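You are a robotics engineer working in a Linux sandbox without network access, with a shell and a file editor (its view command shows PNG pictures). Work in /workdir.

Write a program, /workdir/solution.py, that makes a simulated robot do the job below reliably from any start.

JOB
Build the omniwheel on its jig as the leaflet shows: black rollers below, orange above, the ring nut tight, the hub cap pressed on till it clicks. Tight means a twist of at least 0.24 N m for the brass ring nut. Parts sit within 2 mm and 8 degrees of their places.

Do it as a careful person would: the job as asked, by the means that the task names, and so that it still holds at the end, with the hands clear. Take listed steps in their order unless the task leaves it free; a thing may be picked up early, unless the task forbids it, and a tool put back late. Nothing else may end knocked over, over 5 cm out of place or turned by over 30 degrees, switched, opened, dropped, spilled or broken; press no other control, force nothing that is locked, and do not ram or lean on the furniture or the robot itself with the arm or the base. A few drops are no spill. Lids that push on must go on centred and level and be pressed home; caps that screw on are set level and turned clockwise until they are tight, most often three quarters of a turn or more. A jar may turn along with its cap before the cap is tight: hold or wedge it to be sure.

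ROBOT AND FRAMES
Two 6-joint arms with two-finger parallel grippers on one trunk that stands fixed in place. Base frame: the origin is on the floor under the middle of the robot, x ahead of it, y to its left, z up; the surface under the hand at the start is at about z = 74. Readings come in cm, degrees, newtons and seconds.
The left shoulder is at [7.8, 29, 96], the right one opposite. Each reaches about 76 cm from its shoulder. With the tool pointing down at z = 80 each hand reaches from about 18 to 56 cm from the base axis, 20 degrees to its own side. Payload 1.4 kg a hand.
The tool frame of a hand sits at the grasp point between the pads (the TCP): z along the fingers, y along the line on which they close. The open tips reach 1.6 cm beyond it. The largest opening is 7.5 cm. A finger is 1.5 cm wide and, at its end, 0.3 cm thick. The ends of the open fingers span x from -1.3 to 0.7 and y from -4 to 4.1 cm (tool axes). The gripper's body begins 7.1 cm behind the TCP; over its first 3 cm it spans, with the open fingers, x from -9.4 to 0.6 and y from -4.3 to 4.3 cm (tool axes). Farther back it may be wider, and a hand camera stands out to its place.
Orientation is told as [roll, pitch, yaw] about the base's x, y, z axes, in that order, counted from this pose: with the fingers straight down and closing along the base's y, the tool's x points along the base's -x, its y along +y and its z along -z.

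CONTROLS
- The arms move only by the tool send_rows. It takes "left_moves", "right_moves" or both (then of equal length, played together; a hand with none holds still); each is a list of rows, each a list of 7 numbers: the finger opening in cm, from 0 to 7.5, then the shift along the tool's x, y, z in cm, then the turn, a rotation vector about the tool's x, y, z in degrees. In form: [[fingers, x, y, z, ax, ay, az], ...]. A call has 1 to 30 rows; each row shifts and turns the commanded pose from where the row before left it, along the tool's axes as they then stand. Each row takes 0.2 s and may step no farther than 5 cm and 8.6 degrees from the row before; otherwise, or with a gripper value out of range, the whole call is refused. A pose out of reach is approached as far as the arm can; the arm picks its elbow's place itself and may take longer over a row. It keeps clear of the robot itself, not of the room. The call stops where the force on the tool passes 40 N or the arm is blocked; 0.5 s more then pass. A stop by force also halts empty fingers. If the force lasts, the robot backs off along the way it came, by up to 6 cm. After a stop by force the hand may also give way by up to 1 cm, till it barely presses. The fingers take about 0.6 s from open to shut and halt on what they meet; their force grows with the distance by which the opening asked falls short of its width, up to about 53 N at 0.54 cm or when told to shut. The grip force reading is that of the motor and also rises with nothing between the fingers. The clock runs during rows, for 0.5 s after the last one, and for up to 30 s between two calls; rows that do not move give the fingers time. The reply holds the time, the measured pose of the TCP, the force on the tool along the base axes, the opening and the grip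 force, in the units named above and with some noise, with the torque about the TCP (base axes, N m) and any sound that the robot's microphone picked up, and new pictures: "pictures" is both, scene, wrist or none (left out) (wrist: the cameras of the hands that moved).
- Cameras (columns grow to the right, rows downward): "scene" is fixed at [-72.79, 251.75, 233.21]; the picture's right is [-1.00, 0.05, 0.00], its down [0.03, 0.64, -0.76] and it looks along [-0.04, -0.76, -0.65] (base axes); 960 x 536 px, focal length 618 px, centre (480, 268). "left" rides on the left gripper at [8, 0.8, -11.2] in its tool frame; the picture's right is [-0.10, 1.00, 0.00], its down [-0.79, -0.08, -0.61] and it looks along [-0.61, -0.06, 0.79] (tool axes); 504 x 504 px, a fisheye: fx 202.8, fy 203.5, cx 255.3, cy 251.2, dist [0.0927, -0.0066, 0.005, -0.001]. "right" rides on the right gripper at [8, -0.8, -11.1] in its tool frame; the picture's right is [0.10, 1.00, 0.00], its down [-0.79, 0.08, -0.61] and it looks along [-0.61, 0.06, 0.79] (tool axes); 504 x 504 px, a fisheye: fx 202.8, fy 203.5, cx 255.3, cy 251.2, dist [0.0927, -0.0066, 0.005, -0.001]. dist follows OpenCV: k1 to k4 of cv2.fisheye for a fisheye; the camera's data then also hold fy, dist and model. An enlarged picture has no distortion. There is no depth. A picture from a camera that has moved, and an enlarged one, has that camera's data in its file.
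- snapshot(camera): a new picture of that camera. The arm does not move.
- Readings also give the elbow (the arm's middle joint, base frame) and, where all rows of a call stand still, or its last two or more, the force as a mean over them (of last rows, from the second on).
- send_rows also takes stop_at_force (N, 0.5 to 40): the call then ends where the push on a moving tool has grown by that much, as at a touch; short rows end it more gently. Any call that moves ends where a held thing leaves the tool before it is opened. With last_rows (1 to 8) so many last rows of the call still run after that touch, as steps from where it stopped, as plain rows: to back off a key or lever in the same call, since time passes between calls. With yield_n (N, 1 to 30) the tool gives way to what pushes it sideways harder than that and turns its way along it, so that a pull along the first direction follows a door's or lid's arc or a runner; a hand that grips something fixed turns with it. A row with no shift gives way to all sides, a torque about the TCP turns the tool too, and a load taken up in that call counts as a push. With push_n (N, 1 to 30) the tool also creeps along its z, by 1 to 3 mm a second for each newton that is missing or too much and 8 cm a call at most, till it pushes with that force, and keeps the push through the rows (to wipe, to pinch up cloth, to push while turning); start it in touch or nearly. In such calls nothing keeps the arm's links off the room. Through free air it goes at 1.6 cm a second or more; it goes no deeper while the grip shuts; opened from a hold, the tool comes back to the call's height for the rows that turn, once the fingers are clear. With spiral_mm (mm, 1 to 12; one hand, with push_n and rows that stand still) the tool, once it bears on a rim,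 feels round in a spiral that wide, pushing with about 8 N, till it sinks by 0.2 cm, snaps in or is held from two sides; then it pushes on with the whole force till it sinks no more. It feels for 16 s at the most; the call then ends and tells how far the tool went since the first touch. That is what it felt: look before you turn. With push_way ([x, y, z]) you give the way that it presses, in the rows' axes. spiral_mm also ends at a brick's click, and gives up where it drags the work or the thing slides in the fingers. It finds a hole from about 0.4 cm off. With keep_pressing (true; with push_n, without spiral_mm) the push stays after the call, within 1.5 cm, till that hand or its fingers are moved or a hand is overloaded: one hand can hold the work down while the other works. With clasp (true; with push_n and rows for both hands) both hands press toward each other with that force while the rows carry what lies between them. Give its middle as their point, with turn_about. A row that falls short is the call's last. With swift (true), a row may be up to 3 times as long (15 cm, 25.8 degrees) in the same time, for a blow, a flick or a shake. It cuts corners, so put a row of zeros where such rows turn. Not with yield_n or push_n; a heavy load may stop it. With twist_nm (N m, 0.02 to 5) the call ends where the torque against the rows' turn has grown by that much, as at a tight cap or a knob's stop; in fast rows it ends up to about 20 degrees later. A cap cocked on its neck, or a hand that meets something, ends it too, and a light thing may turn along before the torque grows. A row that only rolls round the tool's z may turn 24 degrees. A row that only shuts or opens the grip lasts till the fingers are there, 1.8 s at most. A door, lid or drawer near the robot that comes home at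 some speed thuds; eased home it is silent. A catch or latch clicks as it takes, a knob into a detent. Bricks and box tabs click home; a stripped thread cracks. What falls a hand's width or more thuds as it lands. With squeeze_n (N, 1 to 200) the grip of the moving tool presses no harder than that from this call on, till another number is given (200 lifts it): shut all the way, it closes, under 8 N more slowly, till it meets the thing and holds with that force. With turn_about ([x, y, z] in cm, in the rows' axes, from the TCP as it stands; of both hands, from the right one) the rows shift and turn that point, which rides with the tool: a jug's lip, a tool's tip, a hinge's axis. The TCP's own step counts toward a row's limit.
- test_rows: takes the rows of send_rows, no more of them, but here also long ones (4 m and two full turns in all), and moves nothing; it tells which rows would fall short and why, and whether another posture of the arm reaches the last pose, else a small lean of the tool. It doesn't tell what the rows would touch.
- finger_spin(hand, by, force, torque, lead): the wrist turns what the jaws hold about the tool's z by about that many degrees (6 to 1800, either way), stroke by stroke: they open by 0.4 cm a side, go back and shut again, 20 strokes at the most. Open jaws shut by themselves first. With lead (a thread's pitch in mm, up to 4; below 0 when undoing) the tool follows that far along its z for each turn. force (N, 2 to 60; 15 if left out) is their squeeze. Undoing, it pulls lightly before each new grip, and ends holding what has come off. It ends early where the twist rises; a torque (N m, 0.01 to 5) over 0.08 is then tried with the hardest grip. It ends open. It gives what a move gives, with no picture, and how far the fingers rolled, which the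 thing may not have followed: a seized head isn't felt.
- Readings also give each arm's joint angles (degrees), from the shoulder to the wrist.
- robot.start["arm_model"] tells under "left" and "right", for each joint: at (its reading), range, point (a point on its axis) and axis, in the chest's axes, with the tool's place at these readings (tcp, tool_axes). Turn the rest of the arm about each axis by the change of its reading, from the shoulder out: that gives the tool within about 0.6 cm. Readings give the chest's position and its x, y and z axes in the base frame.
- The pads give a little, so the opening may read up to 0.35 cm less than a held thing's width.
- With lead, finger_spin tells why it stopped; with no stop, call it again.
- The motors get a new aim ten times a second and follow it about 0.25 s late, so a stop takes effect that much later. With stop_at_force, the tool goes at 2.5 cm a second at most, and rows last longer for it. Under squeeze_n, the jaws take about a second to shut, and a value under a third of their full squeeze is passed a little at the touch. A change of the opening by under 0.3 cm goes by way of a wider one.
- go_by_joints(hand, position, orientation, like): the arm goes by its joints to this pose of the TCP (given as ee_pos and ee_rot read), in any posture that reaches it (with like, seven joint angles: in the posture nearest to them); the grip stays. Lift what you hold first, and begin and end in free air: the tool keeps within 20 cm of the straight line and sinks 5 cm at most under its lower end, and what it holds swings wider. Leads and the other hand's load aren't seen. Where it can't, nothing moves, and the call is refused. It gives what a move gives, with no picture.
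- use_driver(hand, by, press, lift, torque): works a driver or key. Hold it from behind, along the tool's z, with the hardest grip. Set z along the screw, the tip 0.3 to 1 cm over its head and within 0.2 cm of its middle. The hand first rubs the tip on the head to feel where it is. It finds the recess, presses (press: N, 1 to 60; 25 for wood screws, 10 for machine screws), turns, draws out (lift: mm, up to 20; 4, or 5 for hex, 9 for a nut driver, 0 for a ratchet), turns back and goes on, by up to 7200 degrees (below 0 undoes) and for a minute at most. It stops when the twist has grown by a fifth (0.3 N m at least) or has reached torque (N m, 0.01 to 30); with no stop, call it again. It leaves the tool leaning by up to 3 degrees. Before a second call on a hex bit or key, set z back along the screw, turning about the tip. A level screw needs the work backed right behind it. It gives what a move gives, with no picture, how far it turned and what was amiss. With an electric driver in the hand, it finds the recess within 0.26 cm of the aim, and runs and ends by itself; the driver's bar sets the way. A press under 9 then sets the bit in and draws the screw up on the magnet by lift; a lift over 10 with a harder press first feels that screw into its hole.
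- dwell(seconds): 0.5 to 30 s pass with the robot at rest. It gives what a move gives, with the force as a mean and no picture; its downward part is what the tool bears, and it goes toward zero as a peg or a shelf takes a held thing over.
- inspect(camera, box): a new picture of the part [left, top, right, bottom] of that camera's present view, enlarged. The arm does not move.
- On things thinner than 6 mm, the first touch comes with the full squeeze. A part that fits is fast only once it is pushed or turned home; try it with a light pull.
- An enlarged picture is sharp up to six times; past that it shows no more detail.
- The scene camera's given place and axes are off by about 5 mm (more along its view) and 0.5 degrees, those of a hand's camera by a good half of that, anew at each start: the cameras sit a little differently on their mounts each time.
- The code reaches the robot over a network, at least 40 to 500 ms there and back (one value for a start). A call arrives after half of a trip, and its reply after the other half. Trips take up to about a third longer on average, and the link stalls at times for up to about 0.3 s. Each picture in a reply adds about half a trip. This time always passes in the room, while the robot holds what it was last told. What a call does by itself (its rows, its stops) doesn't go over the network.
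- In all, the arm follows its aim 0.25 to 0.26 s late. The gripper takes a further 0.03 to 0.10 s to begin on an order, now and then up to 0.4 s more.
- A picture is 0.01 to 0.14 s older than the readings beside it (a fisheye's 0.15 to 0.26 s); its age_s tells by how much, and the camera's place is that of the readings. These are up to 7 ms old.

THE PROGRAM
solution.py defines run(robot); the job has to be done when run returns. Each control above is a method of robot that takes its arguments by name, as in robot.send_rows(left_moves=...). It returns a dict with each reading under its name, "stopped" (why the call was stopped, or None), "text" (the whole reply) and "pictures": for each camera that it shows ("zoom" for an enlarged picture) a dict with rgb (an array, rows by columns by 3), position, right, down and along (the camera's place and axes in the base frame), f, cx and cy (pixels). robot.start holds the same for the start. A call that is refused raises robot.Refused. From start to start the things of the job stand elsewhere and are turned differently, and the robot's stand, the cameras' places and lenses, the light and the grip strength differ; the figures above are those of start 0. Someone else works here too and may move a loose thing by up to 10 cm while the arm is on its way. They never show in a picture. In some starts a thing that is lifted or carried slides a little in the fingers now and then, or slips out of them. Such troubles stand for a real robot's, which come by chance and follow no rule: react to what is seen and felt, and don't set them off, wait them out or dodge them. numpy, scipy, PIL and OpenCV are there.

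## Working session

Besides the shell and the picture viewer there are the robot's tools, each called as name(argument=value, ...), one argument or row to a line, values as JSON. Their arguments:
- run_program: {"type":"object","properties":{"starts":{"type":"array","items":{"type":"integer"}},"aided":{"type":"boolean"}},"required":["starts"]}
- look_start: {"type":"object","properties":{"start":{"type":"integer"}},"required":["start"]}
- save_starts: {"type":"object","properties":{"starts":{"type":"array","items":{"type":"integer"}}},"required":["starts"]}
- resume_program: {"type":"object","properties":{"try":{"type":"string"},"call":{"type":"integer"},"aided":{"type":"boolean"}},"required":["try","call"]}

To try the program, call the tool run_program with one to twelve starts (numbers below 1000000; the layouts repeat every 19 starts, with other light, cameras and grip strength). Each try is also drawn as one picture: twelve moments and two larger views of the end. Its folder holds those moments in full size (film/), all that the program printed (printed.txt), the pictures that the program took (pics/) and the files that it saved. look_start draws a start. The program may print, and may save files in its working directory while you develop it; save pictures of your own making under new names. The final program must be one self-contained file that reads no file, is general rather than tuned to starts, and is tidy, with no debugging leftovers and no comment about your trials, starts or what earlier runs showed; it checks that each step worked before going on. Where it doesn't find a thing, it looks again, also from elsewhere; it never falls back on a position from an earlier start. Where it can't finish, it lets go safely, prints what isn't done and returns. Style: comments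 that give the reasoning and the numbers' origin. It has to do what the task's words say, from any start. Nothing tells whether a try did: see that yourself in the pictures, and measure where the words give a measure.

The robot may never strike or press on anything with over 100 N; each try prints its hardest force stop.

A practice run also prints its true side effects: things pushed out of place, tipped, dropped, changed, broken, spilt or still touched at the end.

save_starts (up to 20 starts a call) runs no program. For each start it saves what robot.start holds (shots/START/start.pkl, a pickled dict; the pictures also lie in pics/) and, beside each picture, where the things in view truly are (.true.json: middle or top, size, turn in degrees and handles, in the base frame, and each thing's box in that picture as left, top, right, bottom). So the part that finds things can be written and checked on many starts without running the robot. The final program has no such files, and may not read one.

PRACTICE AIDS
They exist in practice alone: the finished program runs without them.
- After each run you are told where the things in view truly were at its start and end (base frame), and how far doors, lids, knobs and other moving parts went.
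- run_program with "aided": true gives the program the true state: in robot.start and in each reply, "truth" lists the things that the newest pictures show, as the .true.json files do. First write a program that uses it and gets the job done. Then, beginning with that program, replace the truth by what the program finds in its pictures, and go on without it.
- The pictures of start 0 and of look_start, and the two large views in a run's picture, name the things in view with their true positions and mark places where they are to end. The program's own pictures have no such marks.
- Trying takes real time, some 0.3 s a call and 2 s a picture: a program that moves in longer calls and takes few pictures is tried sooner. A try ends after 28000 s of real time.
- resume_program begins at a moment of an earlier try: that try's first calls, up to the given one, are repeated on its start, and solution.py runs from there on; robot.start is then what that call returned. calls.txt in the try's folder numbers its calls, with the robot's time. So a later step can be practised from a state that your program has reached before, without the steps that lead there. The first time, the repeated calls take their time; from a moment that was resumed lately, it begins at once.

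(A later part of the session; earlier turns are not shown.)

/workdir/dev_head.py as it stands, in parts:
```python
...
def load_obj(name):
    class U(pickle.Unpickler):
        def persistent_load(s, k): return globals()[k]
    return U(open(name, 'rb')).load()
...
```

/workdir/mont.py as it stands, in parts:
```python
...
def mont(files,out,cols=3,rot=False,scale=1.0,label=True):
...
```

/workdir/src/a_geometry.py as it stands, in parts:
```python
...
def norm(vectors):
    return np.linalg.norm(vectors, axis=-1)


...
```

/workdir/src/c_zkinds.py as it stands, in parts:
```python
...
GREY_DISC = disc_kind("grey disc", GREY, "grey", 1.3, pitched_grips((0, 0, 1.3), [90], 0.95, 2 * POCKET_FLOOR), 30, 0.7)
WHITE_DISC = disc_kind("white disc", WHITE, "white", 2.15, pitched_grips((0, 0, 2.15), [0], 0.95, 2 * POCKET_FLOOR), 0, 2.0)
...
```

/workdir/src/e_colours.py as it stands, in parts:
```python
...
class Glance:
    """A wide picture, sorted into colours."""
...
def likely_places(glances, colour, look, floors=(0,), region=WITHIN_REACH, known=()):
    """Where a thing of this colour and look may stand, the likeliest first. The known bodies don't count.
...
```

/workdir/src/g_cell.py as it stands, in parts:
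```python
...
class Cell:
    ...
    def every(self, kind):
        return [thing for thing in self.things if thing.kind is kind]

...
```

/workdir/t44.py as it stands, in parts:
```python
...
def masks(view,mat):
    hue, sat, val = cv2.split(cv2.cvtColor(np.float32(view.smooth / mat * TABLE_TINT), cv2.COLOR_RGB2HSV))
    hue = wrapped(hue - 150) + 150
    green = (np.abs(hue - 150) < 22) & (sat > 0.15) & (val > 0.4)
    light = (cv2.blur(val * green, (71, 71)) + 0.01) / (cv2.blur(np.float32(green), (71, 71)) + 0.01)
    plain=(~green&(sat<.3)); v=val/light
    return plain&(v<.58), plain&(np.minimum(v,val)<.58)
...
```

```bash
cd /workdir && cat src/c_zkinds.py; cat lib.py; ls runs/048_start171 | head -80
```

```text
# ---------------------------------------------------------------- how each kind of thing is found, held and fitted

# The outline of a finger's pad, as in FINGER_SOLID.
PAD_OUTLINE = along_path(np.array([[0.6, 0, -1], [0.6, 0, TIP], [-0.62, 0, TIP], [-2.85, 0, -1]]))[:, :3]


class Grip:
    """A way to hold a part: the tool's pose in the part's frame, and the width between the pads."""

    def __init__(self, tool, width, cost=0.0):
        self.tool, self.width, self.cost = tool, width, cost


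def pitched_grips(point, yaws, depth, width, cost=0.0, pitches=(-30, -15, 0, 10, 20, 28, 35, 42, 48, 53)):
    """Grips with a level closing line and the fingertips sunk by depth below the point, evenly on both sides of it."""
    grips = []
    for pitch in pitches:
        turn = ry(-pitch) @ DOWN
        ahead, _, up = apply(turn, PAD_OUTLINE).T
        sunk = ahead[up < up.min() + depth]
        tool = shift(-(sunk.min() + sunk.max()) / 2, 0, -up.min() - depth) @ turn
        grips += [Grip(shift(*point) @ rz(yaw) @ tool, width, cost) for yaw in yaws]
    return grips


def yaws(step, span=360):
    return np.array([rz(yaw) for yaw in np.arange(0, span, step)])


class Look:
    """One way a thing may lie. spots: (height, radius of its colour, radius at which that colour has ended);
    poses: the turns to try in a close picture; floors: the heights of what it may lie on;
    rarity: by how much this look has to fit better than the usual one to be believed."""

    def __init__(self, spots, poses, floors=(0,), rarity=0.0):
        self.spots, self.poses, self.floors, self.rarity = spots, poses, floors, rarity


class Kind:
    """turns: those that leave the part as it is. seats: its places in the frame of its holder, the part that takes it.
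    mouth, entry: how far over its seat the close fit begins, and where it is clear of the work altogether.
    drops: the least and the greatest height over its seat at which it is let go. weight: in N."""

    def __init__(self, name, shape, colour, looks, count=1, turns=None, grips=(), holder=None, seats=(),
                 mouth=0.0, entry=0.0, drops=(0.0, 0.2), weight=0.1):
        self.name, self.shape, self.colour, self.looks, self.count = name, shape, colour, looks, count
        self.turns, self.grips, self.holder, self.seats = turns, grips, holder, seats
        self.mouth, self.entry, self.drops, self.weight = mouth, entry, drops, weight


# The heights and widths in this section are those of the models above.
SHAFT_TOP, STUD_TOP, SOCKET_DEPTH = 5.7, 8.32, 0.55
THREAD = 0.85           # the nut slides down the stud to this height over its seat; the rest takes six turns
EASY_COST = 12          # a part that can't be picked and fitted for less is first laid ready in a better place
ONLY_TO_FETCH = 30      # the cost of a grip that is good for moving a part, but not for fitting it
FLOORS = (0, 0.8, 2)    # a small part may lie on the table, on the jig's plate or on a disc


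def fallen_grips(pose, point, depth, width):
    """Grips for a part that lies the wrong way up. Taken at one steep pitch and set down at the opposite one, it makes a quarter turn."""
    grips = pitched_grips(point, [0, 180], depth, width, pitches=(0, 25, 38, 50))
    return [Grip(inv(pose) @ grip.tool, width, ONLY_TO_FETCH) for grip in grips]


def disc_kind(name, shape, colour, face, grips, tooth, height):
    """A disc whose seat is at this height on the hub. Pinching its nearest tooth reaches 4.6 cm farther."""
    by_tooth = pitched_grips((*polar(4.6, [tooth])[0], face), [tooth + 180], min(face - 0.25, 1), 2.57, ONLY_TO_FETCH, (35, 42, 48))
    return Kind(name, shape, colour, [Look([(face, 4.5, 5.8)], yaws(6, 60))], 1, yaws(60), grips + by_tooth,
                WHEEL_HUB, [shift(z=height)], SHAFT_TOP - height, STUD_TOP - height, weight=0.6)


def roller_kind(colour, holder, face, turned):
    """A roller is held round its barrel or by the ends of its pins. The fingers can't enter the disc, so
    they take it by their very tips, which lets its barrel into the pocket before they open.
    Out of a tight corner it is fetched by one half of the barrel; out of a groove, by its top or askew by the pins."""
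    by_pins = rz(90) @ DOWN @ shift(-0.2, 0, 0.35 - TIP)
    grips = pitched_grips((0, 0, 0), [0], 0.55, 2.0) + [Grip(by_pins, 3.2)]
    for point in ((-0.8, 0, 0), (0.8, 0, 0), (0, 0, 0.45)):
        grips += pitched_grips(point, [0], 0.55, 2.0, EASY_COST, (0, 20, 35, 48))
    grips += pitched_grips((0, 0, 0.8), [0], 0.55, 1.94, ONLY_TO_FETCH, (0, 20, 35, 48))
    grips += [Grip(rz(askew) @ by_pins @ shift(0.3), 3.2, EASY_COST) for askew in (-12, 0, 12)]
    # Beyond 60 degrees round the barrel, the lower finger would be in the table or the disc.
    turns = np.array([rz(flip) @ rx(roll) for flip in (0, 180) for roll in range(-60, 61, 6)])
    seats = [turn @ rz(turned) @ shift(AXLE_RADIUS, 0, face - SLOT_DEPTH + PIN_RADIUS) @ rz(90) for turn in yaws(60)]
    lying = Look([(1.1, 0.8, 2.2)], shift(z=1) @ yaws(12, 180), FLOORS)
    leaning_on_a_pin = Look([], shift(z=1.38) @ yaws(20) @ ry(52), rarity=0.1)
    stuck_on_end = Look([], shift(z=1.1) @ yaws(360) @ ry(90), rarity=0.1)
    return Kind(colour + " roller", ROLLER, colour, [lying, leaning_on_a_pin, stuck_on_end], 6, turns, grips,
                holder, seats, 1.25, 1.25, (0.22, 1.0))


FIXED_JIG = Kind("jig", JIG, "dark", [Look([(0.9, 5, 7.5)], yaws(6, 180))])
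FIXED_RACK = Kind("rack", RACK, "steel", [Look([(0.5, 5.5, 8.5)], yaws(4, 180))], 2)
HUB_TOPPLED = shift(3.5, 0, 1.77) @ ry(-97)
WHEEL_HUB = Kind("hub", HUB, "plain",
                 [Look([(7.6, 0.6, 2.2), (6.2, 0.6, 2.6), (0.5, 1.8, 3)], yaws(10, 60), FLOORS[:2]),
                  Look([(1.3, 4, 4.8), (1.3, 0.9, 4.8)], yaws(10) @ HUB_TOPPLED, rarity=0.05)], 1, yaws(60),
                 pitched_grips((0, 0, 5.5), [90], 1.8, 2.2) + fallen_grips(HUB_TOPPLED, (0, 0, 1.35), 0.9, 2.45)
                 + fallen_grips(HUB_TOPPLED @ rz(30), (0.5, 0, 1.4), 0.45, 2.2),
                 FIXED_JIG, [shift(z=3.0 - SOCKET_DEPTH) @ rz(30)], SOCKET_DEPTH, SOCKET_DEPTH, weight=0.8)
GREY_DISC = disc_kind("grey disc", GREY, "grey", 1.3, pitched_grips((0, 0, 1.3), [90], 0.95, 2 * POCKET_FLOOR), 30, 0.7)
WHITE_DISC = disc_kind("white disc", WHITE, "white", 2.15, pitched_grips((0, 0, 2.15), [0], 0.95, 2 * POCKET_FLOOR), 0, 2.0)
BLUE_DISC = disc_kind("blue disc", BLUE, "blue", 0.9, pitched_grips((0, 0, 2.5), [90], 1.2, 3.5), 0, 4.18)
BLACK_ROLLER = roller_kind("black", GREY_DISC, 1.3, 0)
ORANGE_ROLLER = roller_kind("orange", WHITE_DISC, 2.15, 30)
NUT_ON_EDGE = shift(0.45, 0, 1.68) @ ry(-90)
RING_NUT = Kind("ring nut", NUT, "brass",
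                [Look([(0.8, 1.6, 2.6)], yaws(360), FLOORS), Look([], yaws(15, 180) @ NUT_ON_EDGE, rarity=0.1)], 1, yaws(10),
                pitched_grips((0, 0, 0.9), [0], 0.68, 3.36) + fallen_grips(NUT_ON_EDGE, (-0.3, 0, 1.68), 0.6, 3.36),
                WHEEL_HUB, [shift(z=6.7)], 1.62, 1.62, (THREAD, THREAD), 0.4)
CAP_ON_EDGE, CAP_OVERTURNED = shift(0.6, 0, 1.2) @ ry(-90), shift(z=1.2) @ ry(180)
# The soft wrist can press the cap home only with the hand fairly upright, so steeper grips serve just to fetch it.
HUB_CAP = Kind("hub cap", CAP, "red",
               [Look([(1, 0.9, 2.2)], yaws(360), FLOORS), Look([], yaws(15) @ CAP_ON_EDGE, rarity=0.1),
                Look([], yaws(360) @ CAP_OVERTURNED)], 1, yaws(10),
               pitched_grips((0, 0, 1.2), [0], 0.85, 2.4, pitches=(-15, 0, 10, 18, 25))
               + pitched_grips((0, 0, 1.2), [0], 0.85, 2.4, ONLY_TO_FETCH)
               + fallen_grips(CAP_ON_EDGE, (-0.4, 0, 1.2), 0.6, 2.4) + fallen_grips(CAP_OVERTURNED, (0, 0, 1.2), 0.7, 2.4),
               WHEEL_HUB, [shift(z=7.8)], 0.55, 0.55, (0.15, 0.15))     # it slides on to 0.3 cm over its seat, and is pressed from there
LEAFLET = [WHEEL_HUB, GREY_DISC, BLACK_ROLLER, WHITE_DISC, ORANGE_ROLLER, BLUE_DISC, RING_NUT, HUB_CAP]
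# Large things are looked for first, since they hide and carry the small ones.
SEARCH_ORDER = [FIXED_RACK, WHITE_DISC, GREY_DISC, BLUE_DISC, WHEEL_HUB, RING_NUT, HUB_CAP, ORANGE_ROLLER, BLACK_ROLLER]
import glob, glob as _g, pickle, time, sys, os, json, re
for _f in sorted(_g.glob('/workdir/src/[a-y]_*.py'))+['/workdir/dev_head.py']: exec(compile(open(_f).read(),_f,'exec'))
from mont import mont
np.set_printoptions(precision=2,suppress=True,linewidth=220)
class R0: start=pickle.load(open('/workdir/shots/0/start.pkl','rb'))
def truth(layout):
    out={}
    for f in _g.glob('/workdir/shots/%d/pics/*.true.json'%layout):
        j=json.load(open(f)); j=j if isinstance(j,list) else next(v for v in j.values() if isinstance(v,list))
        for t in j:
            if 'centre' in t: out[(t['name'],tuple(np.round(t['centre'],1)))]=t.get('yaw',0)
    for f in _g.glob('/workdir/runs/007_start%d/out.pkl'%(layout+19)):
        for c in pickle.load(open(f,'rb')):
            for t in c['truth']: out[(t['name'],tuple(np.round(t['centre'],1)))]=t.get('yaw',0)
    res=[]
    for (n,c),y in out.items():
        if not any(n==m and norm(np.array(c)-d)<.5 for m,d,_ in res): res.append((n,np.array(c),y))
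    return res
calls.txt
film
film.png
fin144.pkl
fin188.pkl
fin213.pkl
fin234.pkl
fin263.pkl
fin283.pkl
fin304.pkl
fin333.pkl
glances092.pkl
glances388.pkl
glances452.pkl
glances518.pkl
h132.pkl
h137.pkl
h142.pkl
h148.pkl
h148_146.pkl
h171.pkl
h176.pkl
h186.pkl
h192.pkl
h192_190.pkl
h205.pkl
h208.pkl
h211.pkl
h217.pkl
h217_215.pkl
h227.pkl
h230.pkl
h232.pkl
h238.pkl
h238_236.pkl
h249.pkl
h252.pkl
h257.pkl
h261.pkl
h267.pkl
h267_265.pkl
h277.pkl
h279.pkl
h281.pkl
h287.pkl
h287_285.pkl
h297.pkl
h299.pkl
h302.pkl
h308.pkl
h308_306.pkl
h319.pkl
h326.pkl
h331.pkl
h337.pkl
h337_335.pkl
inst130.pkl
inst169.pkl
inst203.pkl
inst225.pkl
inst247.pkl
inst275.pkl
inst295.pkl
inst317.pkl
log.pkl
m044.pkl
m046.pkl
m048.pkl
m050.pkl
m052.pkl
m054.pkl
m055.pkl
m056.pkl
m058.pkl
m060.pkl
m062.pkl
m066.pkl
m067.pkl
m069.pkl
m071.pkl
```

View /workdir/m.jpg

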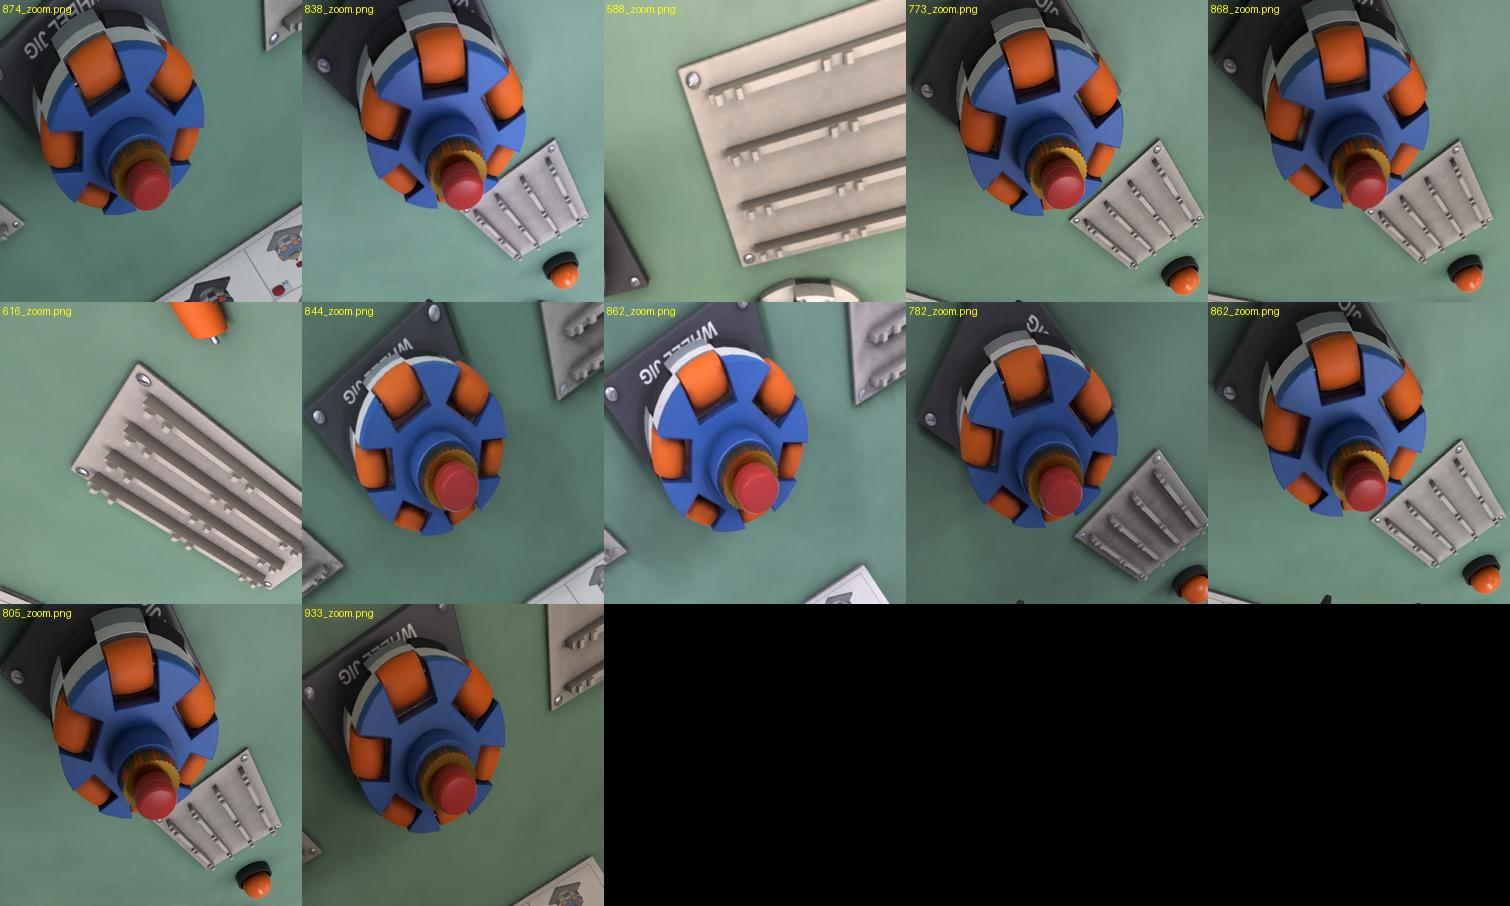

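```bash
cd /workdir && awk -F'[][ ]' '$2<=108' runs/048_start171/notes.txt | cut -c1-200 | head -70; cat dev_head.py | head -60
```

```text
[4 6] mount left True 0.8 [-0.35 -0.06  0.95  0.1   0.28  0.03]
[7 8]   learn left 1 miss [ 0.    0.   -0.27  0.15  0.8  -0.  ] left [ 0. -0. -0. -0.  0. -0.] d4 -0.69
[10 11]   learn left 2 miss [-0.08  0.46  0.07 -0.04  0.22  0.17] left [-0.03  0.04  0.03 -0.17  0.17  0.05] d4 -0.85
[13 15]   learn left 3 miss [ 0.51  0.11 -0.03  0.09 -0.19 -0.18] left [ 0.05 -0.01 -0.02 -0.04 -0.06 -0.13] d4 -0.66
[19 22]   learn left 4 miss [-0.27 -0.06 -0.08  0.03  0.41 -0.04] left [-0.11 -0.01  0.01 -0.    0.12 -0.01] d4 -0.77
[21 25]   learn left 5 miss [ 0.06  0.09 -0.07 -0.23 -0.02  0.11] left [ 0.04  0.05 -0.04 -0.2  -0.04  0.08] d4 -0.76
[25 32] mount right True 0.86 [-0.    0.16  0.08  0.33  0.24  0.02]
[28 35]   learn right 1 miss [ 2.16  1.95  1.75  2.38 -3.51 -3.55] left [-0.    0.   -0.01  0.02 -0.02 -0.01] d4 4.26
[31 38]   learn right 2 miss [ 0.06  0.21  0.14  0.28 -0.08 -0.18] left [ 0.02 -0.    0.04  0.08 -0.07 -0.1 ] d4 4.42
[38 46]   learn right 3 miss [ 0.02 -0.16  0.09  0.02  0.05 -0.07] left [ 0.01 -0.04  0.06  0.06  0.07 -0.07] d4 4.41
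[40 50]   learn right 4 miss [-0.26 -0.12 -0.04  0.34  0.14 -0.33] left [-0.07 -0.11  0.03  0.14  0.1  -0.25] d4 4.76
[42 53]   learn right 5 miss [-0.33  0.26 -0.01 -0.16  0.2   0.42] left [-0.13  0.15  0.01 -0.14 -0.02  0.28] d4 4.81
[44 57]  measure rack right [48. -9. 74.] [48.25 -9.03 74.1 ] tilt 0.24 sup 0.81 col 0.89
[46 60]  measure white disc right [77.5 -1.5 74. ] [77.25 -0.95 74.02] tilt 0.11 sup 0.07 col 0.65
[48 62]  measure blue disc right [60. -1. 74.] [60.01 -0.79 74.16] tilt 0.39 sup 0.71 col 1.0
[50 65]  measure ring nut right [ 50.5 -19.   74. ] [ 50.74 -19.11  74.04] tilt 0.17 sup 0.66 col 0.99
[52 68]  measure hub cap right [32.5 -5.  74. ] [32.43 -5.11 74.01] tilt 0.46 sup 0.66 col 0.82
[54 72]  measure orange roller right [ 60. -27.  74.] [ 60.01 -26.97  74.97] tilt 0.04 sup 0.78 col 0.96
[55 72]  measure orange roller right [ 58. -17.  74.] [ 57.56 -16.58  74.99] tilt 0.08 sup 0.77 col 0.96
[56 72]  measure orange roller right [ 52.5 -28.5  74. ] [ 52.33 -28.59  75.02] tilt 0.21 sup 0.72 col 0.96
[58 78]  measure orange roller right [70.5 -1.  74. ] [70.34 -1.18 75.1 ] tilt 0.02 sup 0.83 col 0.97
[60 82]  measure orange roller right [ 34.5 -15.5  74. ] [ 34.3  -15.26  74.97] tilt 0.06 sup 0.8 col 0.97
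[62 86]  measure black roller right [46.  -0.5 74. ] [46.31 -0.59 75.02] tilt 0.1 sup 0.74 col 0.99
[66 93]  measure rack left [46. 29. 74.] [46.86 29.2  74.11] tilt 0.27 sup 0.78 col 0.95
[67 93]  measure grey disc left [59.5 25.5 74. ] [59.29 25.36 75.11] tilt 0.28 sup 0.56 col 0.88
[67 93]  measure grey disc left [59.5 25.5 74. ] [59.29 25.36 75.11] tilt 0.28 sup 0.56 col 0.88
[67 93]  measure white disc left [59.5 25.5 74. ] [59.33 25.36 74.22] tilt 0.31 sup 0.59 col 0.25
[69 99]  measure hub left [60.  9. 74.] [60.11  8.91 74.15] tilt 0.31 sup 0.58 col 0.68
[71 103]  measure orange roller left [38.5 10.5 74. ] [38.35 10.59 75.05] tilt 0.0 sup 0.59 col 0.98
[72 103]  measure black roller left [58. 16. 74.] [58.28 15.87 74.95] tilt 0.1 sup 0.59 col 0.98
[73 103]  measure black roller left [35.5  6.  74. ] [35.48  5.75 74.97] tilt 0.02 sup 0.76 col 0.97
[75 110]  measure black roller left [56.  42.5 74. ] [55.99 42.36 74.97] tilt 0.0 sup 0.72 col 0.98
[77 114]  measure black roller left [52.5 12.  74.8] [52.52 11.98 75.88] tilt 1.05 sup 0.71 col 0.98
[78 114]  measure black roller left [58.  36.5 74. ] [57.75 36.73 75.  ] tilt 0.04 sup 0.74 col 0.94
[80 118]  measure white disc left [76.5 12.  74. ] [76.51 13.82 74.  ] tilt 0.14 sup 0.09 col 0.64
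[82 121]  measure grey disc left [73.5 33.5 74. ] [73.4  32.93 74.22] tilt 0.27 sup 0.64 col 0.9
[82 121]  measure grey disc left [73.5 33.5 74. ] [73.4  32.93 74.22] tilt 0.27 sup 0.64 col 0.9
[82 121]  measure white disc left [73.5 33.5 74. ] [73.16 32.93 73.56] tilt 0.22 sup 0.41 col 0.02
[86 131]  measure white disc right [ 79.  -16.5  74. ] [ 79.64 -14.8   74.46] tilt 4.29 sup 0.09 col 0.44
[90 140]  measure white disc left [46.5 24.  74. ] [45.83 26.2  73.94] tilt 4.72 sup 0.07 col 0.49
[92 143]  measure white disc left [75.  23.5 74. ] [76.57 21.44 73.78] tilt 4.9 sup 0.1 col 0.53
[100 158]  measure white disc right [78. -2. 74.] [77.37 -1.07 74.01] tilt 0.15 sup 0.07 col 0.67
[104 168]  measure white disc left [75.5 21.  74. ] [76.2  19.68 73.99] tilt 0.04 sup 0.1 col 0.51
[106 171]  measure white disc left [47.  24.5 74. ] [46.81 25.14 74.06] tilt 2.09 sup 0.09 col 0.33
[106 171] !survey lacks white disc
[108 174]  refine black roller left True sup 0.73 moved [-0.05 -0.09  0.03  0.16 -0.6  -0.1 ] at [52.46 11.89 75.91]
[108 174] PLAN black roller [52.46 11.89 75.91] left w 2.0 open 3.5 drop 0.0 p10/r0 p10/r0 seat 1 [-10.1  -11.05   1.  ] 0.2s


# ================================================================ development only
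import pickle, time, traceback, sys, os
np.set_printoptions(precision=2, suppress=True, linewidth=200)
LOG = []; BUDGET = 1400
NOTES = open('notes.txt', 'w') if os.getcwd() != '/workdir' else sys.stdout
SPY = None
class Spy:
    def __init__(s, robot):
        global SPY
        s.r = robot; s.start = robot.start; s.Refused = robot.Refused; s.n = 0; s.clock = 0; s.wait = 0; SPY = s; s.t0 = time.time(); s.pic = 0
    def __getattr__(s, name):
        def call(**kw):
            if s.n >= BUDGET: raise RuntimeError('call budget used up')
            t = time.time(); r = getattr(s.r, name)(**kw); s.wait += time.time() - t; s.n += 1; s.clock = r.get('clock', s.clock)
            LOG.append(('call', s.n, name, kw, {k: v for k, v in r.items() if k != 'pictures'}))
            if r.get('stopped'): note('   STOPPED', r['stopped'])
            if 'out of reach' in r['text']: note('!short')
            for k in r:
                if 'sound' in k or 'hear' in k: note('   SOUND', k, r[k])
            return r
        return call
def note(*a):
    print('[%d %.0f]' % (SPY.n, SPY.clock) if SPY else '', *[round(float(x), 2) if isinstance(x, (float, np.floating)) else x for x in a], file=NOTES, flush=True)
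def dump():
    pickle.dump(LOG, open('log.pkl', 'wb'))
def _named(): return {k: v for k, v in globals().items() if isinstance(v, (Kind, Shape))}
def save_obj(obj, name):
    ids = {id(v): k for k, v in _named().items()}
    class P(pickle.Pickler):
        def persistent_id(s, o):
            if isinstance(o, Spy): return 'SPY'
            if isinstance(o, type) and globals().get(o.__name__) is o: return o.__name__
            return ids.get(id(o))
    with open(name, 'wb') as f: P(f).dump(obj)
def load_obj(name):
    class U(pickle.Unpickler):
        def persistent_load(s, k): return globals()[k]
    return U(open(name, 'rb')).load()
def _view_state(v):
    d = {k: x for k, x in v.__dict__.items() if k not in ('smooth', 'slope_x', 'slope_y')}; d['rgb'] = cv2.imencode('.png', v.rgb)[1]; return d
def _view_restore(v, d):
    View.__init__(v, dict(rgb=cv2.imdecode(d['rgb'], 1), f=d['focal'][0], fy=d['focal'][1], cx=d['centre'][0] + .5, cy=d['centre'][1] + .5, dist=d['fisheye']), d['pose'], d['hand'])
View.__getstate__ = _view_state; View.__setstate__ = _view_restore
def _arm_state(a):
    d = dict(a.__dict__); d['lens'] = {k: v for k, v in a.lens.items() if k != 'rgb'}; return d
def _arm_restore(a, d): a.__dict__.update(d); a.lens['rgb'] = np.zeros((504, 504, 3), np.uint8)
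Arm.__getstate__ = _arm_state; Arm.__setstate__ = _arm_restore
def drawn(view, items, others=(), text=''):
    im = view.rgb.copy()
    for k, (sh, T) in enumerate(items):
        e = visible_edges(view, sh, T, [b for j, b in enumerate(items) if j != k] + list(others), most=900)
        for u in view.pixels(apply(T, e[:, :3])): cv2.circle(im, (int(u[0] * 16), int(u[1] * 16)), 10, [(255, 255, 0), (255, 0, 255), (0, 255, 255), (255, 0, 0)][k % 4], -1, cv2.LINE_AA, 4)
    im = np.ascontiguousarray(im[::-1, ::-1]); cv2.putText(im, text, (5, 30), 0, 0.55, (255, 255, 255), 1, cv2.LINE_AA); return im
def shot(tag, view, items, others=(), text=''):
    cv2.imwrite('o%03d_%s.jpg' % (view.n, tag.replace(' ', '_')), drawn(view, items, others, text)[..., ::-1])
FITS = []
_fit_pose = fit_pose
def fit_pose(*a, **k):
```

```bash
cd /workdir && cat > t20.py <<'E'
from lib import *
run=sys.argv[1]
f=sorted(glob.glob('runs/%s/glances*.pkl'%run))[0]
views=load_obj(f)
ims=[]
for i,v in enumerate(views):
    g=Glance(v)
    im=v.rgb.copy() if hasattr(v,'rgb') else np.uint8(v.smooth)
    o=im.copy(); o[g.masks['white']]=(255,0,255); 
    o[g.masks['grey']&~g.masks['white']]=(0,0,255)
    print(i,g.mat)
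    cv2.imwrite('t_%d.png'%i,np.hstack([im,o])[...,::-1]); ims.append('t_%d.png'%i)
mont('m.jpg',2,0.75,ims[:6]) 
E
cat mont.py | head -30; python t20.py 048_start171
```

```text
import sys
from PIL import Image, ImageDraw
def mont(files,out,cols=3,rot=False,scale=1.0,label=True):
    ims=[Image.open(f).convert('RGB') if isinstance(f,str) else Image.fromarray(f) for f in files]
    if rot: ims=[i.rotate(180) for i in ims]
    if scale!=1: ims=[i.resize((int(i.width*scale),int(i.height*scale)),Image.LANCZOS) for i in ims]
    w=max(i.width for i in ims); h=max(i.height for i in ims)
    rows=(len(ims)+cols-1)//cols
    M=Image.new('RGB',(w*min(cols,len(ims)),h*rows))
    for k,i in enumerate(ims):
        M.paste(i,((k%cols)*w,(k//cols)*h))
        if label: ImageDraw.Draw(M).text(((k%cols)*w+3,(k//cols)*h+3),files[k].split('/')[-1] if isinstance(files[k],str) else str(k),fill=(255,255,0))
    M.save(out)
if __name__=='__main__':
    a=sys.argv[1:]; out=a[0]; cols=int(a[1]); rot='r' in a[2]; sc=float(a[2].replace('r','') or 1)
    mont(a[3:],out,cols,rot,sc)
0 [121.75 149.06 122.89]
1 [117.88 143.37 118.95]
2 [139.38 167.15 139.82]
3 [123.97 149.99 123.78]
4 [120.48 147.36 121.56]
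5 [127.51 156.3  133.81]
6 [132.14 161.11 137.8 ]
7 [137.21 166.91 143.41]
8 [132.52 162.04 138.15]
9 [136.88 167.51 144.87]Traceback (most recent call last):
  File "/workdir/t20.py", line 13, in <module>
    mont('m.jpg',2,0.75,ims[:6])
    ~~~~^^^^^^^^^^^^^^^^^^^^^^^^
  File "/workdir/mont.py", line 4, in mont
    ims=[Image.open(f).convert('RGB') if isinstance(f,str) else Image.fromarray(f) for f in files]
         ~~~~~~~~~~^^^
    fp = builtins.open(filename, "rb")
FileNotFoundError: [Errno 2] No such file or directory: 'm'
```

```bash
cd /workdir && grep -h "measure white disc" runs/04[0-8]*/notes.txt | awk '{s=$(NF-2); c=$NF; if (s>0.45) print c, s}' | sort -n | uniq | head -40 | tr '\n' ';'; echo; grep -h "measure grey disc" runs/04[0-8]*/notes.txt | awk '{s=$(NF-2); c=$NF; if (s>0.45) print c, s}' | sort -n | uniq | head -30| tr '\n' ';'; echo; ls runs/*/glances*.pkl | wc -l; df -h . | tail -1; cat dev_run.py | head -150
```

```text
0.0 0.46;0.0 0.48;0.0 0.5;0.01 0.46;0.01 0.47;0.01 0.49;0.02 0.49;0.03 0.46;0.03 0.47;0.05 0.46;0.06 0.48;0.06 0.49;0.11 0.51;0.12 0.47;0.14 0.47;0.15 0.47;0.15 0.48;0.2 0.49;0.23 0.46;0.23 0.51;0.24 0.47;0.25 0.59;0.3 0.48;0.37 0.51;0.45 0.48;0.45 0.53;0.46 0.65;0.62 0.62;0.63 0.61;0.66 0.62;0.66 0.63;0.67 0.65;0.68 0.64;0.68 0.65;0.69 0.64;0.7 0.64;0.71 0.67;0.72 0.62;0.72 0.67;0.73 0.65;
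0.03 0.57;0.03 0.59;0.03 0.62;0.07 0.54;0.07 0.57;0.07 0.58;0.1 0.6;0.12 0.52;0.12 0.57;0.14 0.54;0.15 0.49;0.15 0.58;0.16 0.57;0.17 0.59;0.17 0.61;0.18 0.53;0.18 0.58;0.18 0.6;0.19 0.57;0.19 0.6;0.2 0.61;0.2 0.63;0.21 0.53;0.21 0.59;0.22 0.58;0.23 0.6;0.23 0.61;0.24 0.58;0.24 0.59;0.24 0.6;
137
/dev/vda        252G   23G   59G  29% /
_run = run
def do_job(assembler, robot):
    global Assembler
    A = Assembler; 
    for stage in (assembler.build, assembler.clear_off):
        try: stage()
        except (Unfinished, robot.Refused) as trouble: print("Stopped:", trouble)
    print("missing", [k.name for k in assembler.missing()])
def run(robot):
    global NOTES
    NOTES = open('notes.txt', 'w')
    robot = Spy(robot)
    try: main(robot)
    except Exception: print(traceback.format_exc()[-250:]); traceback.print_exc(file=NOTES)
    note('END real %.0f wait %.0f' % (time.time() - robot.t0, robot.wait))
    dump()
```

```bash
cd /workdir && sed -n 60,200p dev_head.py; cat x7.py
```

```text
def fit_pose(*a, **k):
    f = _fit_pose(*a, **k); FITS.append(f); del FITS[:-20]; return f
def wrap(cls, name):
    def deco(fn):
        old = getattr(cls, name); setattr(cls, name, lambda *a, **k: fn(old, *a, **k))
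    return deco
@wrap(Arm, 'learn')
def _(old, arm, seen, true, *a):
    before = arm.pose; old(arm, seen, true, *a)
    note('  learn', arm.name, len(arm.sightings), 'miss', difference(true, seen), 'left', difference(true, arm.pose @ inv(before) @ seen), 'd4', arm.errors[9])
@wrap(Arm, 'find_mount')
def _(old, arm):
    r = old(arm); note('mount', arm.name, r, max(f.support for f in FITS[-3:]), difference(arm.told_mount, arm.mount)); return r
@wrap(Cell, 'measure')
def _(old, c, view, kind, place, others):
    b = old(c, view, kind, place, others)
    note(' measure', kind.name, c.working.name, place, b.pose[:3, 3], 'tilt', tilt_of(b.pose), 'sup', b.support, 'col', coloured(c.working, [view], kind, b.pose, others))
    if SPY:
        shot('measure', view, [(kind.shape, b.pose)], others, '%s %.2f' % (kind.name, b.support))
        save_obj((c.working.mat, view, kind, 0, place, others, b), 'm%03d.pkl' % SPY.n)
    return b
@wrap(Cell, 'refine')
def _(old, c, arm, view, thing):
    was = thing.pose; cov = thing.covariance; del FITS[:]; r = old(c, arm, view, thing); s = max(f.support for f in FITS)
    note(' refine', thing.kind.name, arm.name, r, 'sup', s, 'moved', difference(was, thing.pose), 'at', thing.pose[:3, 3])
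    if SPY:
        shot('refine', view, [thing.body], c.bodies(thing), '%s %.2f %s' % (thing.kind.name, s, r))
        save_obj((arm.mat, view, thing.kind, was, cov, c.bodies(thing), thing.pose), 'r%03d.pkl' % SPY.n)
    return r
@wrap(Cell, 'carve_clutter')
def _(old, c, glances):
    old(c, glances)
    if SPY: save_obj([g.view for g in glances], 'glances%03d.pkl' % SPY.n)
def lean_of(T): return 'p%.0f/r%.0f' % (np.degrees(np.arcsin(-T[2, 0])), np.degrees(np.arcsin(T[2, 1])))
_make_plan = make_plan
def make_plan(c, thing, target, *a, **k):
    t = time.time(); r = _make_plan(c, thing, target, *a, **k); p, q = r or (None, None)
    if SPY:
        note('PLAN', thing.kind.name, thing.pose[:3, 3], *(['NONE'] if not p else [p.arm.name, 'w', p.grip.width, 'open', p.opening, 'drop', q.drop, lean_of(p.tool), lean_of(q.tool), 'seat', q.seat, target.seats[q.seat][:3, 3] - c.things[0].pose[:3, 3]]), '%.1fs' % (time.time() - t))
        save_obj((c, thing, target), 'plan%03d.pkl' % SPY.n)
    return r
@wrap(Arm, 'glide')
def _(old, arm, goal, *a, **k):
    d = difference(arm.pose, goal); q0 = arm.joints; r = old(arm, goal, *a, **k); e = difference(goal, arm.pose)
    LOG.append(('glide', SPY.n if SPY else 0, arm.side, q0, arm.joints_for(goal), arm.joints, arm.burden, d, e, k))
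    note('    glide', d[:3], 'err', e[:3], 'rot', norm(e[3:]), 'F', arm.force, 'Tz', arm.torque[2]); return r
@wrap(Assembler, 'height_in_seat')
def _(old, c, arm, seat):
    r = old(c, arm, seat); note('  HEIGHT', r); return r
@wrap(Assembler, 'line_up')
def _(old, c, arm, seat, **k):
    r = old(c, arm, seat, **k)
    if r is None: note('!lineup none')
    else:
        S = c.seats_of(c.held.kind)[seat]; d = difference(r[0] @ c.in_hand, arm.pose @ c.in_hand)
        note('  LINE at', d[:3] @ S[:3, :3], d[3:] @ S[:3, :3], 'drop', r[1])
    return r
@wrap(Assembler, 'lower')
def _(old, c, arm, goal, drop):
    n = SPY.n; r = old(c, arm, goal, drop); note('  lowered', r, arm.pose[2, 3] - goal[2, 3], 'wiggles', SPY.n - n - sum(l[0] == 'glide' and l[1] > n for l in LOG)); return r
@wrap(Assembler, 'sits')
def _(old, c, arm, views, part):
    r = old(c, arm, views, part); b = best_of(FITS[-3:])
    note('  sits' if r else '!doubt', part.kind.name, part.seat, FITS[-4].support, b.support, difference(np.eye(4), inv(part.pose) @ b.pose))
    if not r and SPY: save_obj((c, arm, views, part), 'sits%03d.pkl' % SPY.n)
    return r
@wrap(Assembler, 'work_on')
def _(old, c, kind):
    save_obj(c, 'state%03d.pkl' % SPY.n)
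    try: old(c, kind)
    except Slipped: note('!SLIPPED', c.working.pose[:3, 3], c.working.gap); raise
    finally: dump()
    save_obj(c, 'state%03d.pkl' % SPY.n)
@wrap(Arm, 'set_fingers')
def _(old, arm, opening, **k):
    r = old(arm, opening, **k); note('   fingers', opening, '->', arm.gap, r[arm.name + '_gripper_force']); return r
@wrap(Assembler, 'pick_up')
def _(old, c, thing, pick):
    r = old(c, thing, pick)
    if not r: note('!nopick')
    return r
@wrap(Assembler, 'survey')
def _(old, c):
    old(c); note('!survey lacks', *[k.name for k in SEARCH_ORDER if len(c.every(k)) < k.count])
@wrap(Assembler, 'sight_held')
def _(old, c, view, tool):
    was = c.in_hand; del FITS[:]; r = old(c, view, tool); note('  held', r, 'sup', max(f.support for f in FITS), 'off', difference(was, c.in_hand), 'gap', c.working.gap)
    if SPY: shot('work', view, [t.body for t in [c.jig] + c.wheel()] + [(c.held.kind.shape, tool @ c.in_hand)])
    return r
@wrap(Assembler, 'sight_work')
def _(old, c, view, doubtful=None):
    if SPY: save_obj((c, view, doubtful), 'h%03d_%d.pkl' % (SPY.n, view.n) if view.n != SPY.n else 'h%03d.pkl' % SPY.n)
    del FITS[:]; r = old(c, view, doubtful); P = raised(c.jig.pose, 4)
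    note('  work', r is not None, 'sup', np.array([f.support for f in FITS]), 'off', r is not None and difference(P, r @ P))
    if SPY: shot('work', view, [t.body for t in [c.jig] + c.wheel()])
    return r
@wrap(View, '__init__')
def _(old, v, *a):
    old(v, *a); v.n = SPY.n if SPY else 0
@wrap(Assembler, 'insert')
def _(old, c, arm, place):
    if SPY: save_obj((c, arm, place), 'inst%03d.pkl' % SPY.n)
    r = old(c, arm, place)
    if not r: note('!NOT INSERTED')
    return r
@wrap(Assembler, 'finish_off')
def _(old, c, thing, seat):
    if SPY: save_obj((c, thing, seat), 'fin%03d.pkl' % SPY.n)
    old(c, thing, seat); note('INSTALLED' if thing.seat is not None else 'NOT SEATED', thing.kind.name)
@wrap(Assembler, 'sight_nut')
def _(old, c, arm, nut):
    r = old(c, arm, nut); note('NUT', r[1], best_of(FITS[-2:]).support, tilt_of(nut.pose)); return r
@wrap(Arm, 'follow')
def _(old, arm, *legs, **k):
    r = old(arm, *legs, **k)
    if k.get('press'): note('    push', k['press'], 'F', arm.force, 'T', arm.torque, 'yaw', yaw_of(arm.pose @ rz(90)), 'lag', difference(arm.aim, arm.told_pose), 'z', arm.pose[2, 3], 'gap', arm.gap)
    return r
_widest_stroke = widest_stroke
def widest_stroke(c, nut):
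    r = _widest_stroke(c, nut); note('!stroke', r[0].name, 180 - tilt_of(r[1].tool), r[2] - r[3]); return r
_reach_over = reach_over
def reach_over(c, thing):
    r = _reach_over(c, thing); note('REACH', thing.kind.name, thing.middle, 'axis', wrapped(yaw_of(thing.pose) - heading_to(c.nearer_arm(thing.middle), thing.middle), 180), r and (r[0].name, 180 - tilt_of(r[1]), r[2])); return r
@wrap(Assembler, 'right_wheel')
def _(old, c, arm):
    note('!right_wheel'); n = SPY.n; save_obj(c, 'rw%03d.pkl' % n); old(c, arm); note('  righted' if SPY.n > n + 3 else '  upright', [(round(f.support, 2), round(tilt_of(f.pose), 1)) for f in FITS[-4:]])
def resumed(robot, path):
    o = load_obj('/workdir/runs/' + path); c = o[0] if isinstance(o, tuple) else o
    c.__class__ = Assembler; robot.n = int(''.join(filter(str.isdigit, path.split('/')[-1])))
    return o
@wrap(Arm, 'read')
def _(old, arm, reply):
    arm.force = np.array(reply[arm.name + "_wrist_force"]); return old(arm, reply)
@wrap(Assembler, 'holds_nut')
def _(old, c, arm, grip, floor):
    r = old(c, arm, grip, floor); note('  TIPS' if r else '  TIPS-BAD', apply(arm.pose, finger_skin(arm.gap))[:, 2].min() - floor, arm.gap); return r
def main(robot):
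    _run(robot)
```

```bash
cd /workdir && cat > t21.py <<'E'
from lib import *
rows=[]
for d in sorted(glob.glob('runs/04[0-8]_start*')):
    if not os.path.exists(d+'/notes.txt'): continue
    L=[l for l in open(d+'/notes.txt') if ' measure ' in l and 'disc' in l]
    for a,b in zip(L,L[1:]):
        if a.split()[0]==b.split()[0] and 'grey disc' in a and 'white disc' in b:
            ga=float(a.split()[-3]); wb=float(b.split()[-3])
            pa=[float(x) for x in re.findall(r'\[([^\]]*)\]',a)[2].split()]
            pb=[float(x) for x in re.findall(r'\[([^\]]*)\]',b)[2].split()]
            rows.append((wb-ga,ga,wb,float(a.split()[-1]),float(b.split()[-1]),pa[2],pb[2],d))
rows.sort()
for r in rows: 
    if -0.17<r[0]<0.035: print(np.array(r[:-1]),r[-1])
print(len(rows)); print(np.array([r[0] for r in rows]))
E
python t21.py
cat > t22.py <<'E'
from lib import *
from multiprocessing import Pool
def job(d):
    g=sorted(glob.glob(d+'/glances*.pkl')); s=sorted(glob.glob(d+'/state*.pkl'))
    if not g or not s: return None
    try: views=load_obj(g[0]); c=load_obj(s[0])
    except Exception as e: return None
    G=[Glance(v) for v in views]; out=[]
    for kind in (GREY_DISC,WHITE_DISC):
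        t=c.every(kind); p=t[0].place if t else np.array([59.3,25.4,74])
        for col in (kind.colour,'steel'):
            P=likely_places(G,col,kind.looks[0])
            dd=norm((P-p)[:,:2]); k=np.flatnonzero(dd<2)
            out.append((int(k[0]),round(float(dd[k[0]]),1)) if len(k) else (99,0))
    return d,out
with Pool(2) as p:
    for r in p.imap(job,sorted(glob.glob('runs/04[0-8]_start*'))):
        if r: print(*r,flush=True)
E
time python t22.py
```

```text
[-0.17  0.59  0.42  0.99  0.02 74.06 73.23] runs/048_start176
[-0.17  0.62  0.45  0.94  0.17 74.12 73.32] runs/047_start160
[-0.17  0.62  0.45  0.98  0.09 74.09 73.27] runs/040_start123
[-0.16  0.63  0.47  0.94  0.12 74.15 73.35] runs/040_start128
[-0.16  0.63  0.47  0.94  0.15 74.1  73.3 ] runs/047_start164
[-0.16  0.64  0.48  0.93  0.   74.14 73.35] runs/047_start168
[-0.16  0.67  0.51  0.82  0.37 74.11 73.32] runs/047_start175
[-0.16  0.59  0.43  0.97  0.01 74.09 73.3 ] runs/047_start166
[-0.16  0.59  0.43  0.97  0.07 74.08 73.27] runs/042_start149
[-0.16  0.59  0.43  0.98  0.03 73.98 73.16] runs/040_start119
[-0.16  0.6   0.44  0.99  0.48 73.95 73.07] runs/048_start184
[-0.16  0.62  0.46  0.88  0.23 74.14 73.33] runs/047_start162
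[-0.16  0.62  0.46  0.97  0.   74.08 73.27] runs/042_start147
[-0.16  0.62  0.46  0.98  0.   73.95 73.1 ] runs/047_start163
[-0.15  0.56  0.41  0.96  0.32 74.14 73.35] runs/040_start124
[-0.15  0.61  0.46  0.97  0.01 74.07 73.26] runs/048_start2001
[-0.14  0.59  0.45  0.95  0.25 74.12 73.31] runs/048_start77777
[-0.14  0.6   0.46  0.82  0.   74.16 73.4 ] runs/042_start154
[-0.07  0.51  0.44  0.91  0.05 74.31 73.53] runs/042_start152
[ 0.    0.57  0.57  0.26  0.79 75.05 74.16] runs/042_start154
[ 0.02  0.63  0.65  0.2   0.78 75.03 74.15] runs/042_start152
[ 0.03  0.56  0.59  0.88  0.25 75.11 74.22] runs/048_start171
[ 0.03  0.59  0.62  0.26  0.72 75.07 74.16] runs/047_start168
[ 0.03  0.59  0.62  0.32  0.62 75.04 74.18] runs/042_start148
[ 0.03  0.6   0.63  0.1   0.9  75.03 74.15] runs/047_start159
[ 0.03  0.6   0.63  0.24  0.77 75.03 74.16] runs/042_start157
[ 0.03  0.61  0.64  0.17  0.9  75.09 74.19] runs/047_start175
[ 0.03  0.61  0.64  0.23  0.77 75.07 74.15] runs/047_start158
[ 0.03  0.61  0.64  0.28  0.68 75.02 74.14] runs/042_start155
[ 0.03  0.61  0.64  0.32  0.69 75.07 74.18] runs/040_start126
[ 0.03  0.62  0.65  0.29  0.75 75.06 74.15] runs/040_start120
104
[-0.29 -0.27 -0.26 -0.25 -0.25 -0.23 -0.22 -0.2  -0.19 -0.19 -0.19 -0.19 -0.19 -0.19 -0.19 -0.19 -0.19 -0.18 -0.18 -0.18 -0.18 -0.18 -0.18 -0.18 -0.18 -0.18 -0.18 -0.18 -0.18 -0.18 -0.17 -0.17 -0.17 -0.17 -0.17 -0.17
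 -0.16 -0.16 -0.16 -0.16 -0.16 -0.16 -0.16 -0.16 -0.16 -0.16 -0.16 -0.15 -0.15 -0.14 -0.14 -0.07  0.    0.02  0.03  0.03  0.03  0.03  0.03  0.03  0.03  0.03  0.03  0.03  0.04  0.04  0.04  0.04  0.04  0.04  0.04  0.04
  0.04  0.05  0.05  0.05  0.05  0.05  0.05  0.06  0.06  0.06  0.06  0.06  0.06  0.06  0.06  0.06  0.06  0.06  0.07  0.07  0.07  0.07  0.07  0.07  0.07  0.07  0.08  0.08  0.08  0.09  0.09  0.1 ]
runs/040_start119 [(0, 0.7), (1, 0.7), (0, 1.0), (0, 0.6)]
runs/040_start120 [(0, 0.1), (1, 0.1), (0, 0.6), (0, 0.6)]
runs/040_start121 [(0, 0.1), (1, 0.1), (0, 0.4), (0, 0.7)]
runs/040_start122 [(0, 0.3), (1, 0.3), (0, 0.9), (0, 0.9)]
runs/040_start123 [(0, 0.4), (1, 0.4), (0, 0.1), (0, 0.6)]
runs/040_start124 [(0, 0.2), (1, 0.2), (0, 0.3), (0, 0.3)]
runs/040_start125 [(0, 0.3), (1, 0.3), (0, 0.2), (0, 0.8)]
runs/040_start126 [(0, 0.5), (1, 0.5), (0, 0.5), (0, 0.5)]
runs/040_start128 [(0, 0.6), (1, 0.6), (0, 0.9), (0, 1.0)]
runs/040_start135 [(0, 0.2), (1, 0.2), (0, 0.4), (0, 1.0)]
runs/040_start136 [(0, 0.4), (1, 0.4), (0, 0.6), (0, 0.6)]
runs/040_start146 [(0, 0.1), (1, 0.1), (0, 0.4), (0, 0.6)]
runs/042_start147 [(0, 0.2), (1, 0.2), (0, 0.7), (0, 0.7)]
runs/042_start148 [(0, 0.2), (1, 0.2), (0, 0.5), (0, 0.5)]
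runs/042_start149 [(0, 0.3), (1, 0.3), (0, 0.4), (0, 0.9)]
runs/042_start150 [(0, 0.3), (1, 0.3), (0, 0.6), (0, 0.6)]
runs/042_start151 [(0, 0.6), (1, 0.6), (0, 0.8), (0, 0.9)]
runs/042_start152 [(0, 0.5), (1, 0.5), (0, 0.5), (0, 0.5)]
runs/042_start153 [(0, 0.4), (1, 0.4), (0, 0.3), (0, 0.3)]
runs/042_start154 [(0, 0.4), (1, 0.4), (0, 0.3), (0, 0.3)]
runs/042_start155 [(0, 0.2), (1, 0.2), (0, 0.5), (0, 0.5)]
runs/042_start156 [(0, 0.3), (1, 0.3), (0, 0.6), (0, 0.6)]
runs/042_start157 [(0, 0.4), (1, 0.4), (0, 0.1), (0, 0.8)]
runs/042_start165 [(0, 0.4), (1, 0.4), (0, 0.4), (0, 0.4)]
runs/047_start158 [(0, 0.1), (1, 0.1), (0, 0.1), (0, 0.6)]
runs/047_start159 [(0, 0.4), (1, 0.4), (0, 0.3), (0, 0.9)]
runs/047_start160 [(0, 0.2), (1, 0.2), (0, 0.2), (0, 0.7)]
runs/047_start161 [(0, 0.1), (1, 0.1), (0, 0.5), (0, 0.5)]
runs/047_start162 [(0, 0.3), (1, 0.3), (2, 0.5), (0, 0.2)]
runs/047_start163 [(0, 1.0), (1, 1.0), (0, 0.9), (0, 0.9)]
runs/047_start164 [(0, 0.3), (1, 0.3), (0, 0.4), (0, 0.9)]
runs/047_start166 [(0, 0.3), (1, 0.3), (0, 0.9), (0, 0.9)]
runs/047_start168 [(0, 0.3), (1, 0.3), (0, 0.4), (0, 0.9)]
runs/047_start169 [(0, 0.3), (1, 0.3), (0, 0.7), (0, 0.7)]
runs/047_start170 [(0, 0.4), (1, 0.4), (0, 0.7), (0, 0.7)]
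runs/047_start175 [(0, 0.3), (1, 0.3), (0, 0.7), (0, 0.7)]
runs/048_start1000 [(0, 0.2), (1, 0.2), (0, 0.2), (0, 0.5)]
runs/048_start167 [(0, 0.2), (1, 0.2), (0, 0.5), (0, 0.5)]
runs/048_start171 [(1, 0.6), (1, 0.6), (6, 0.9), (0, 0.5)]
runs/048_start172 [(0, 0.2), (1, 0.2), (0, 0.3), (0, 0.7)]
runs/048_start173 [(0, 0.4), (1, 0.4), (0, 0.4), (0, 0.4)]
runs/048_start174 [(0, 0.3), (1, 0.3), (0, 0.5), (0, 0.5)]
runs/048_start176 [(0, 1.0), (0, 1.0), (0, 0.7), (0, 0.7)]
runs/048_start184 [(0, 0.5), (1, 0.5), (0, 1.0), (0, 0.3)]
runs/048_start2001 [(0, 0.4), (1, 0.4), (0, 0.9), (0, 0.9)]
runs/048_start30002 [(0, 0.2), (1, 0.2), (0, 0.2), (0, 0.7)]
runs/048_start400003 [(0, 0.3), (1, 0.3), (0, 0.5), (0, 0.4)]
runs/048_start77777 [(0, 0.4), (1, 0.4), (0, 0.4), (0, 0.4)]
real	0m13.513s
user	0m24.449s
sys	0m1.688s
```

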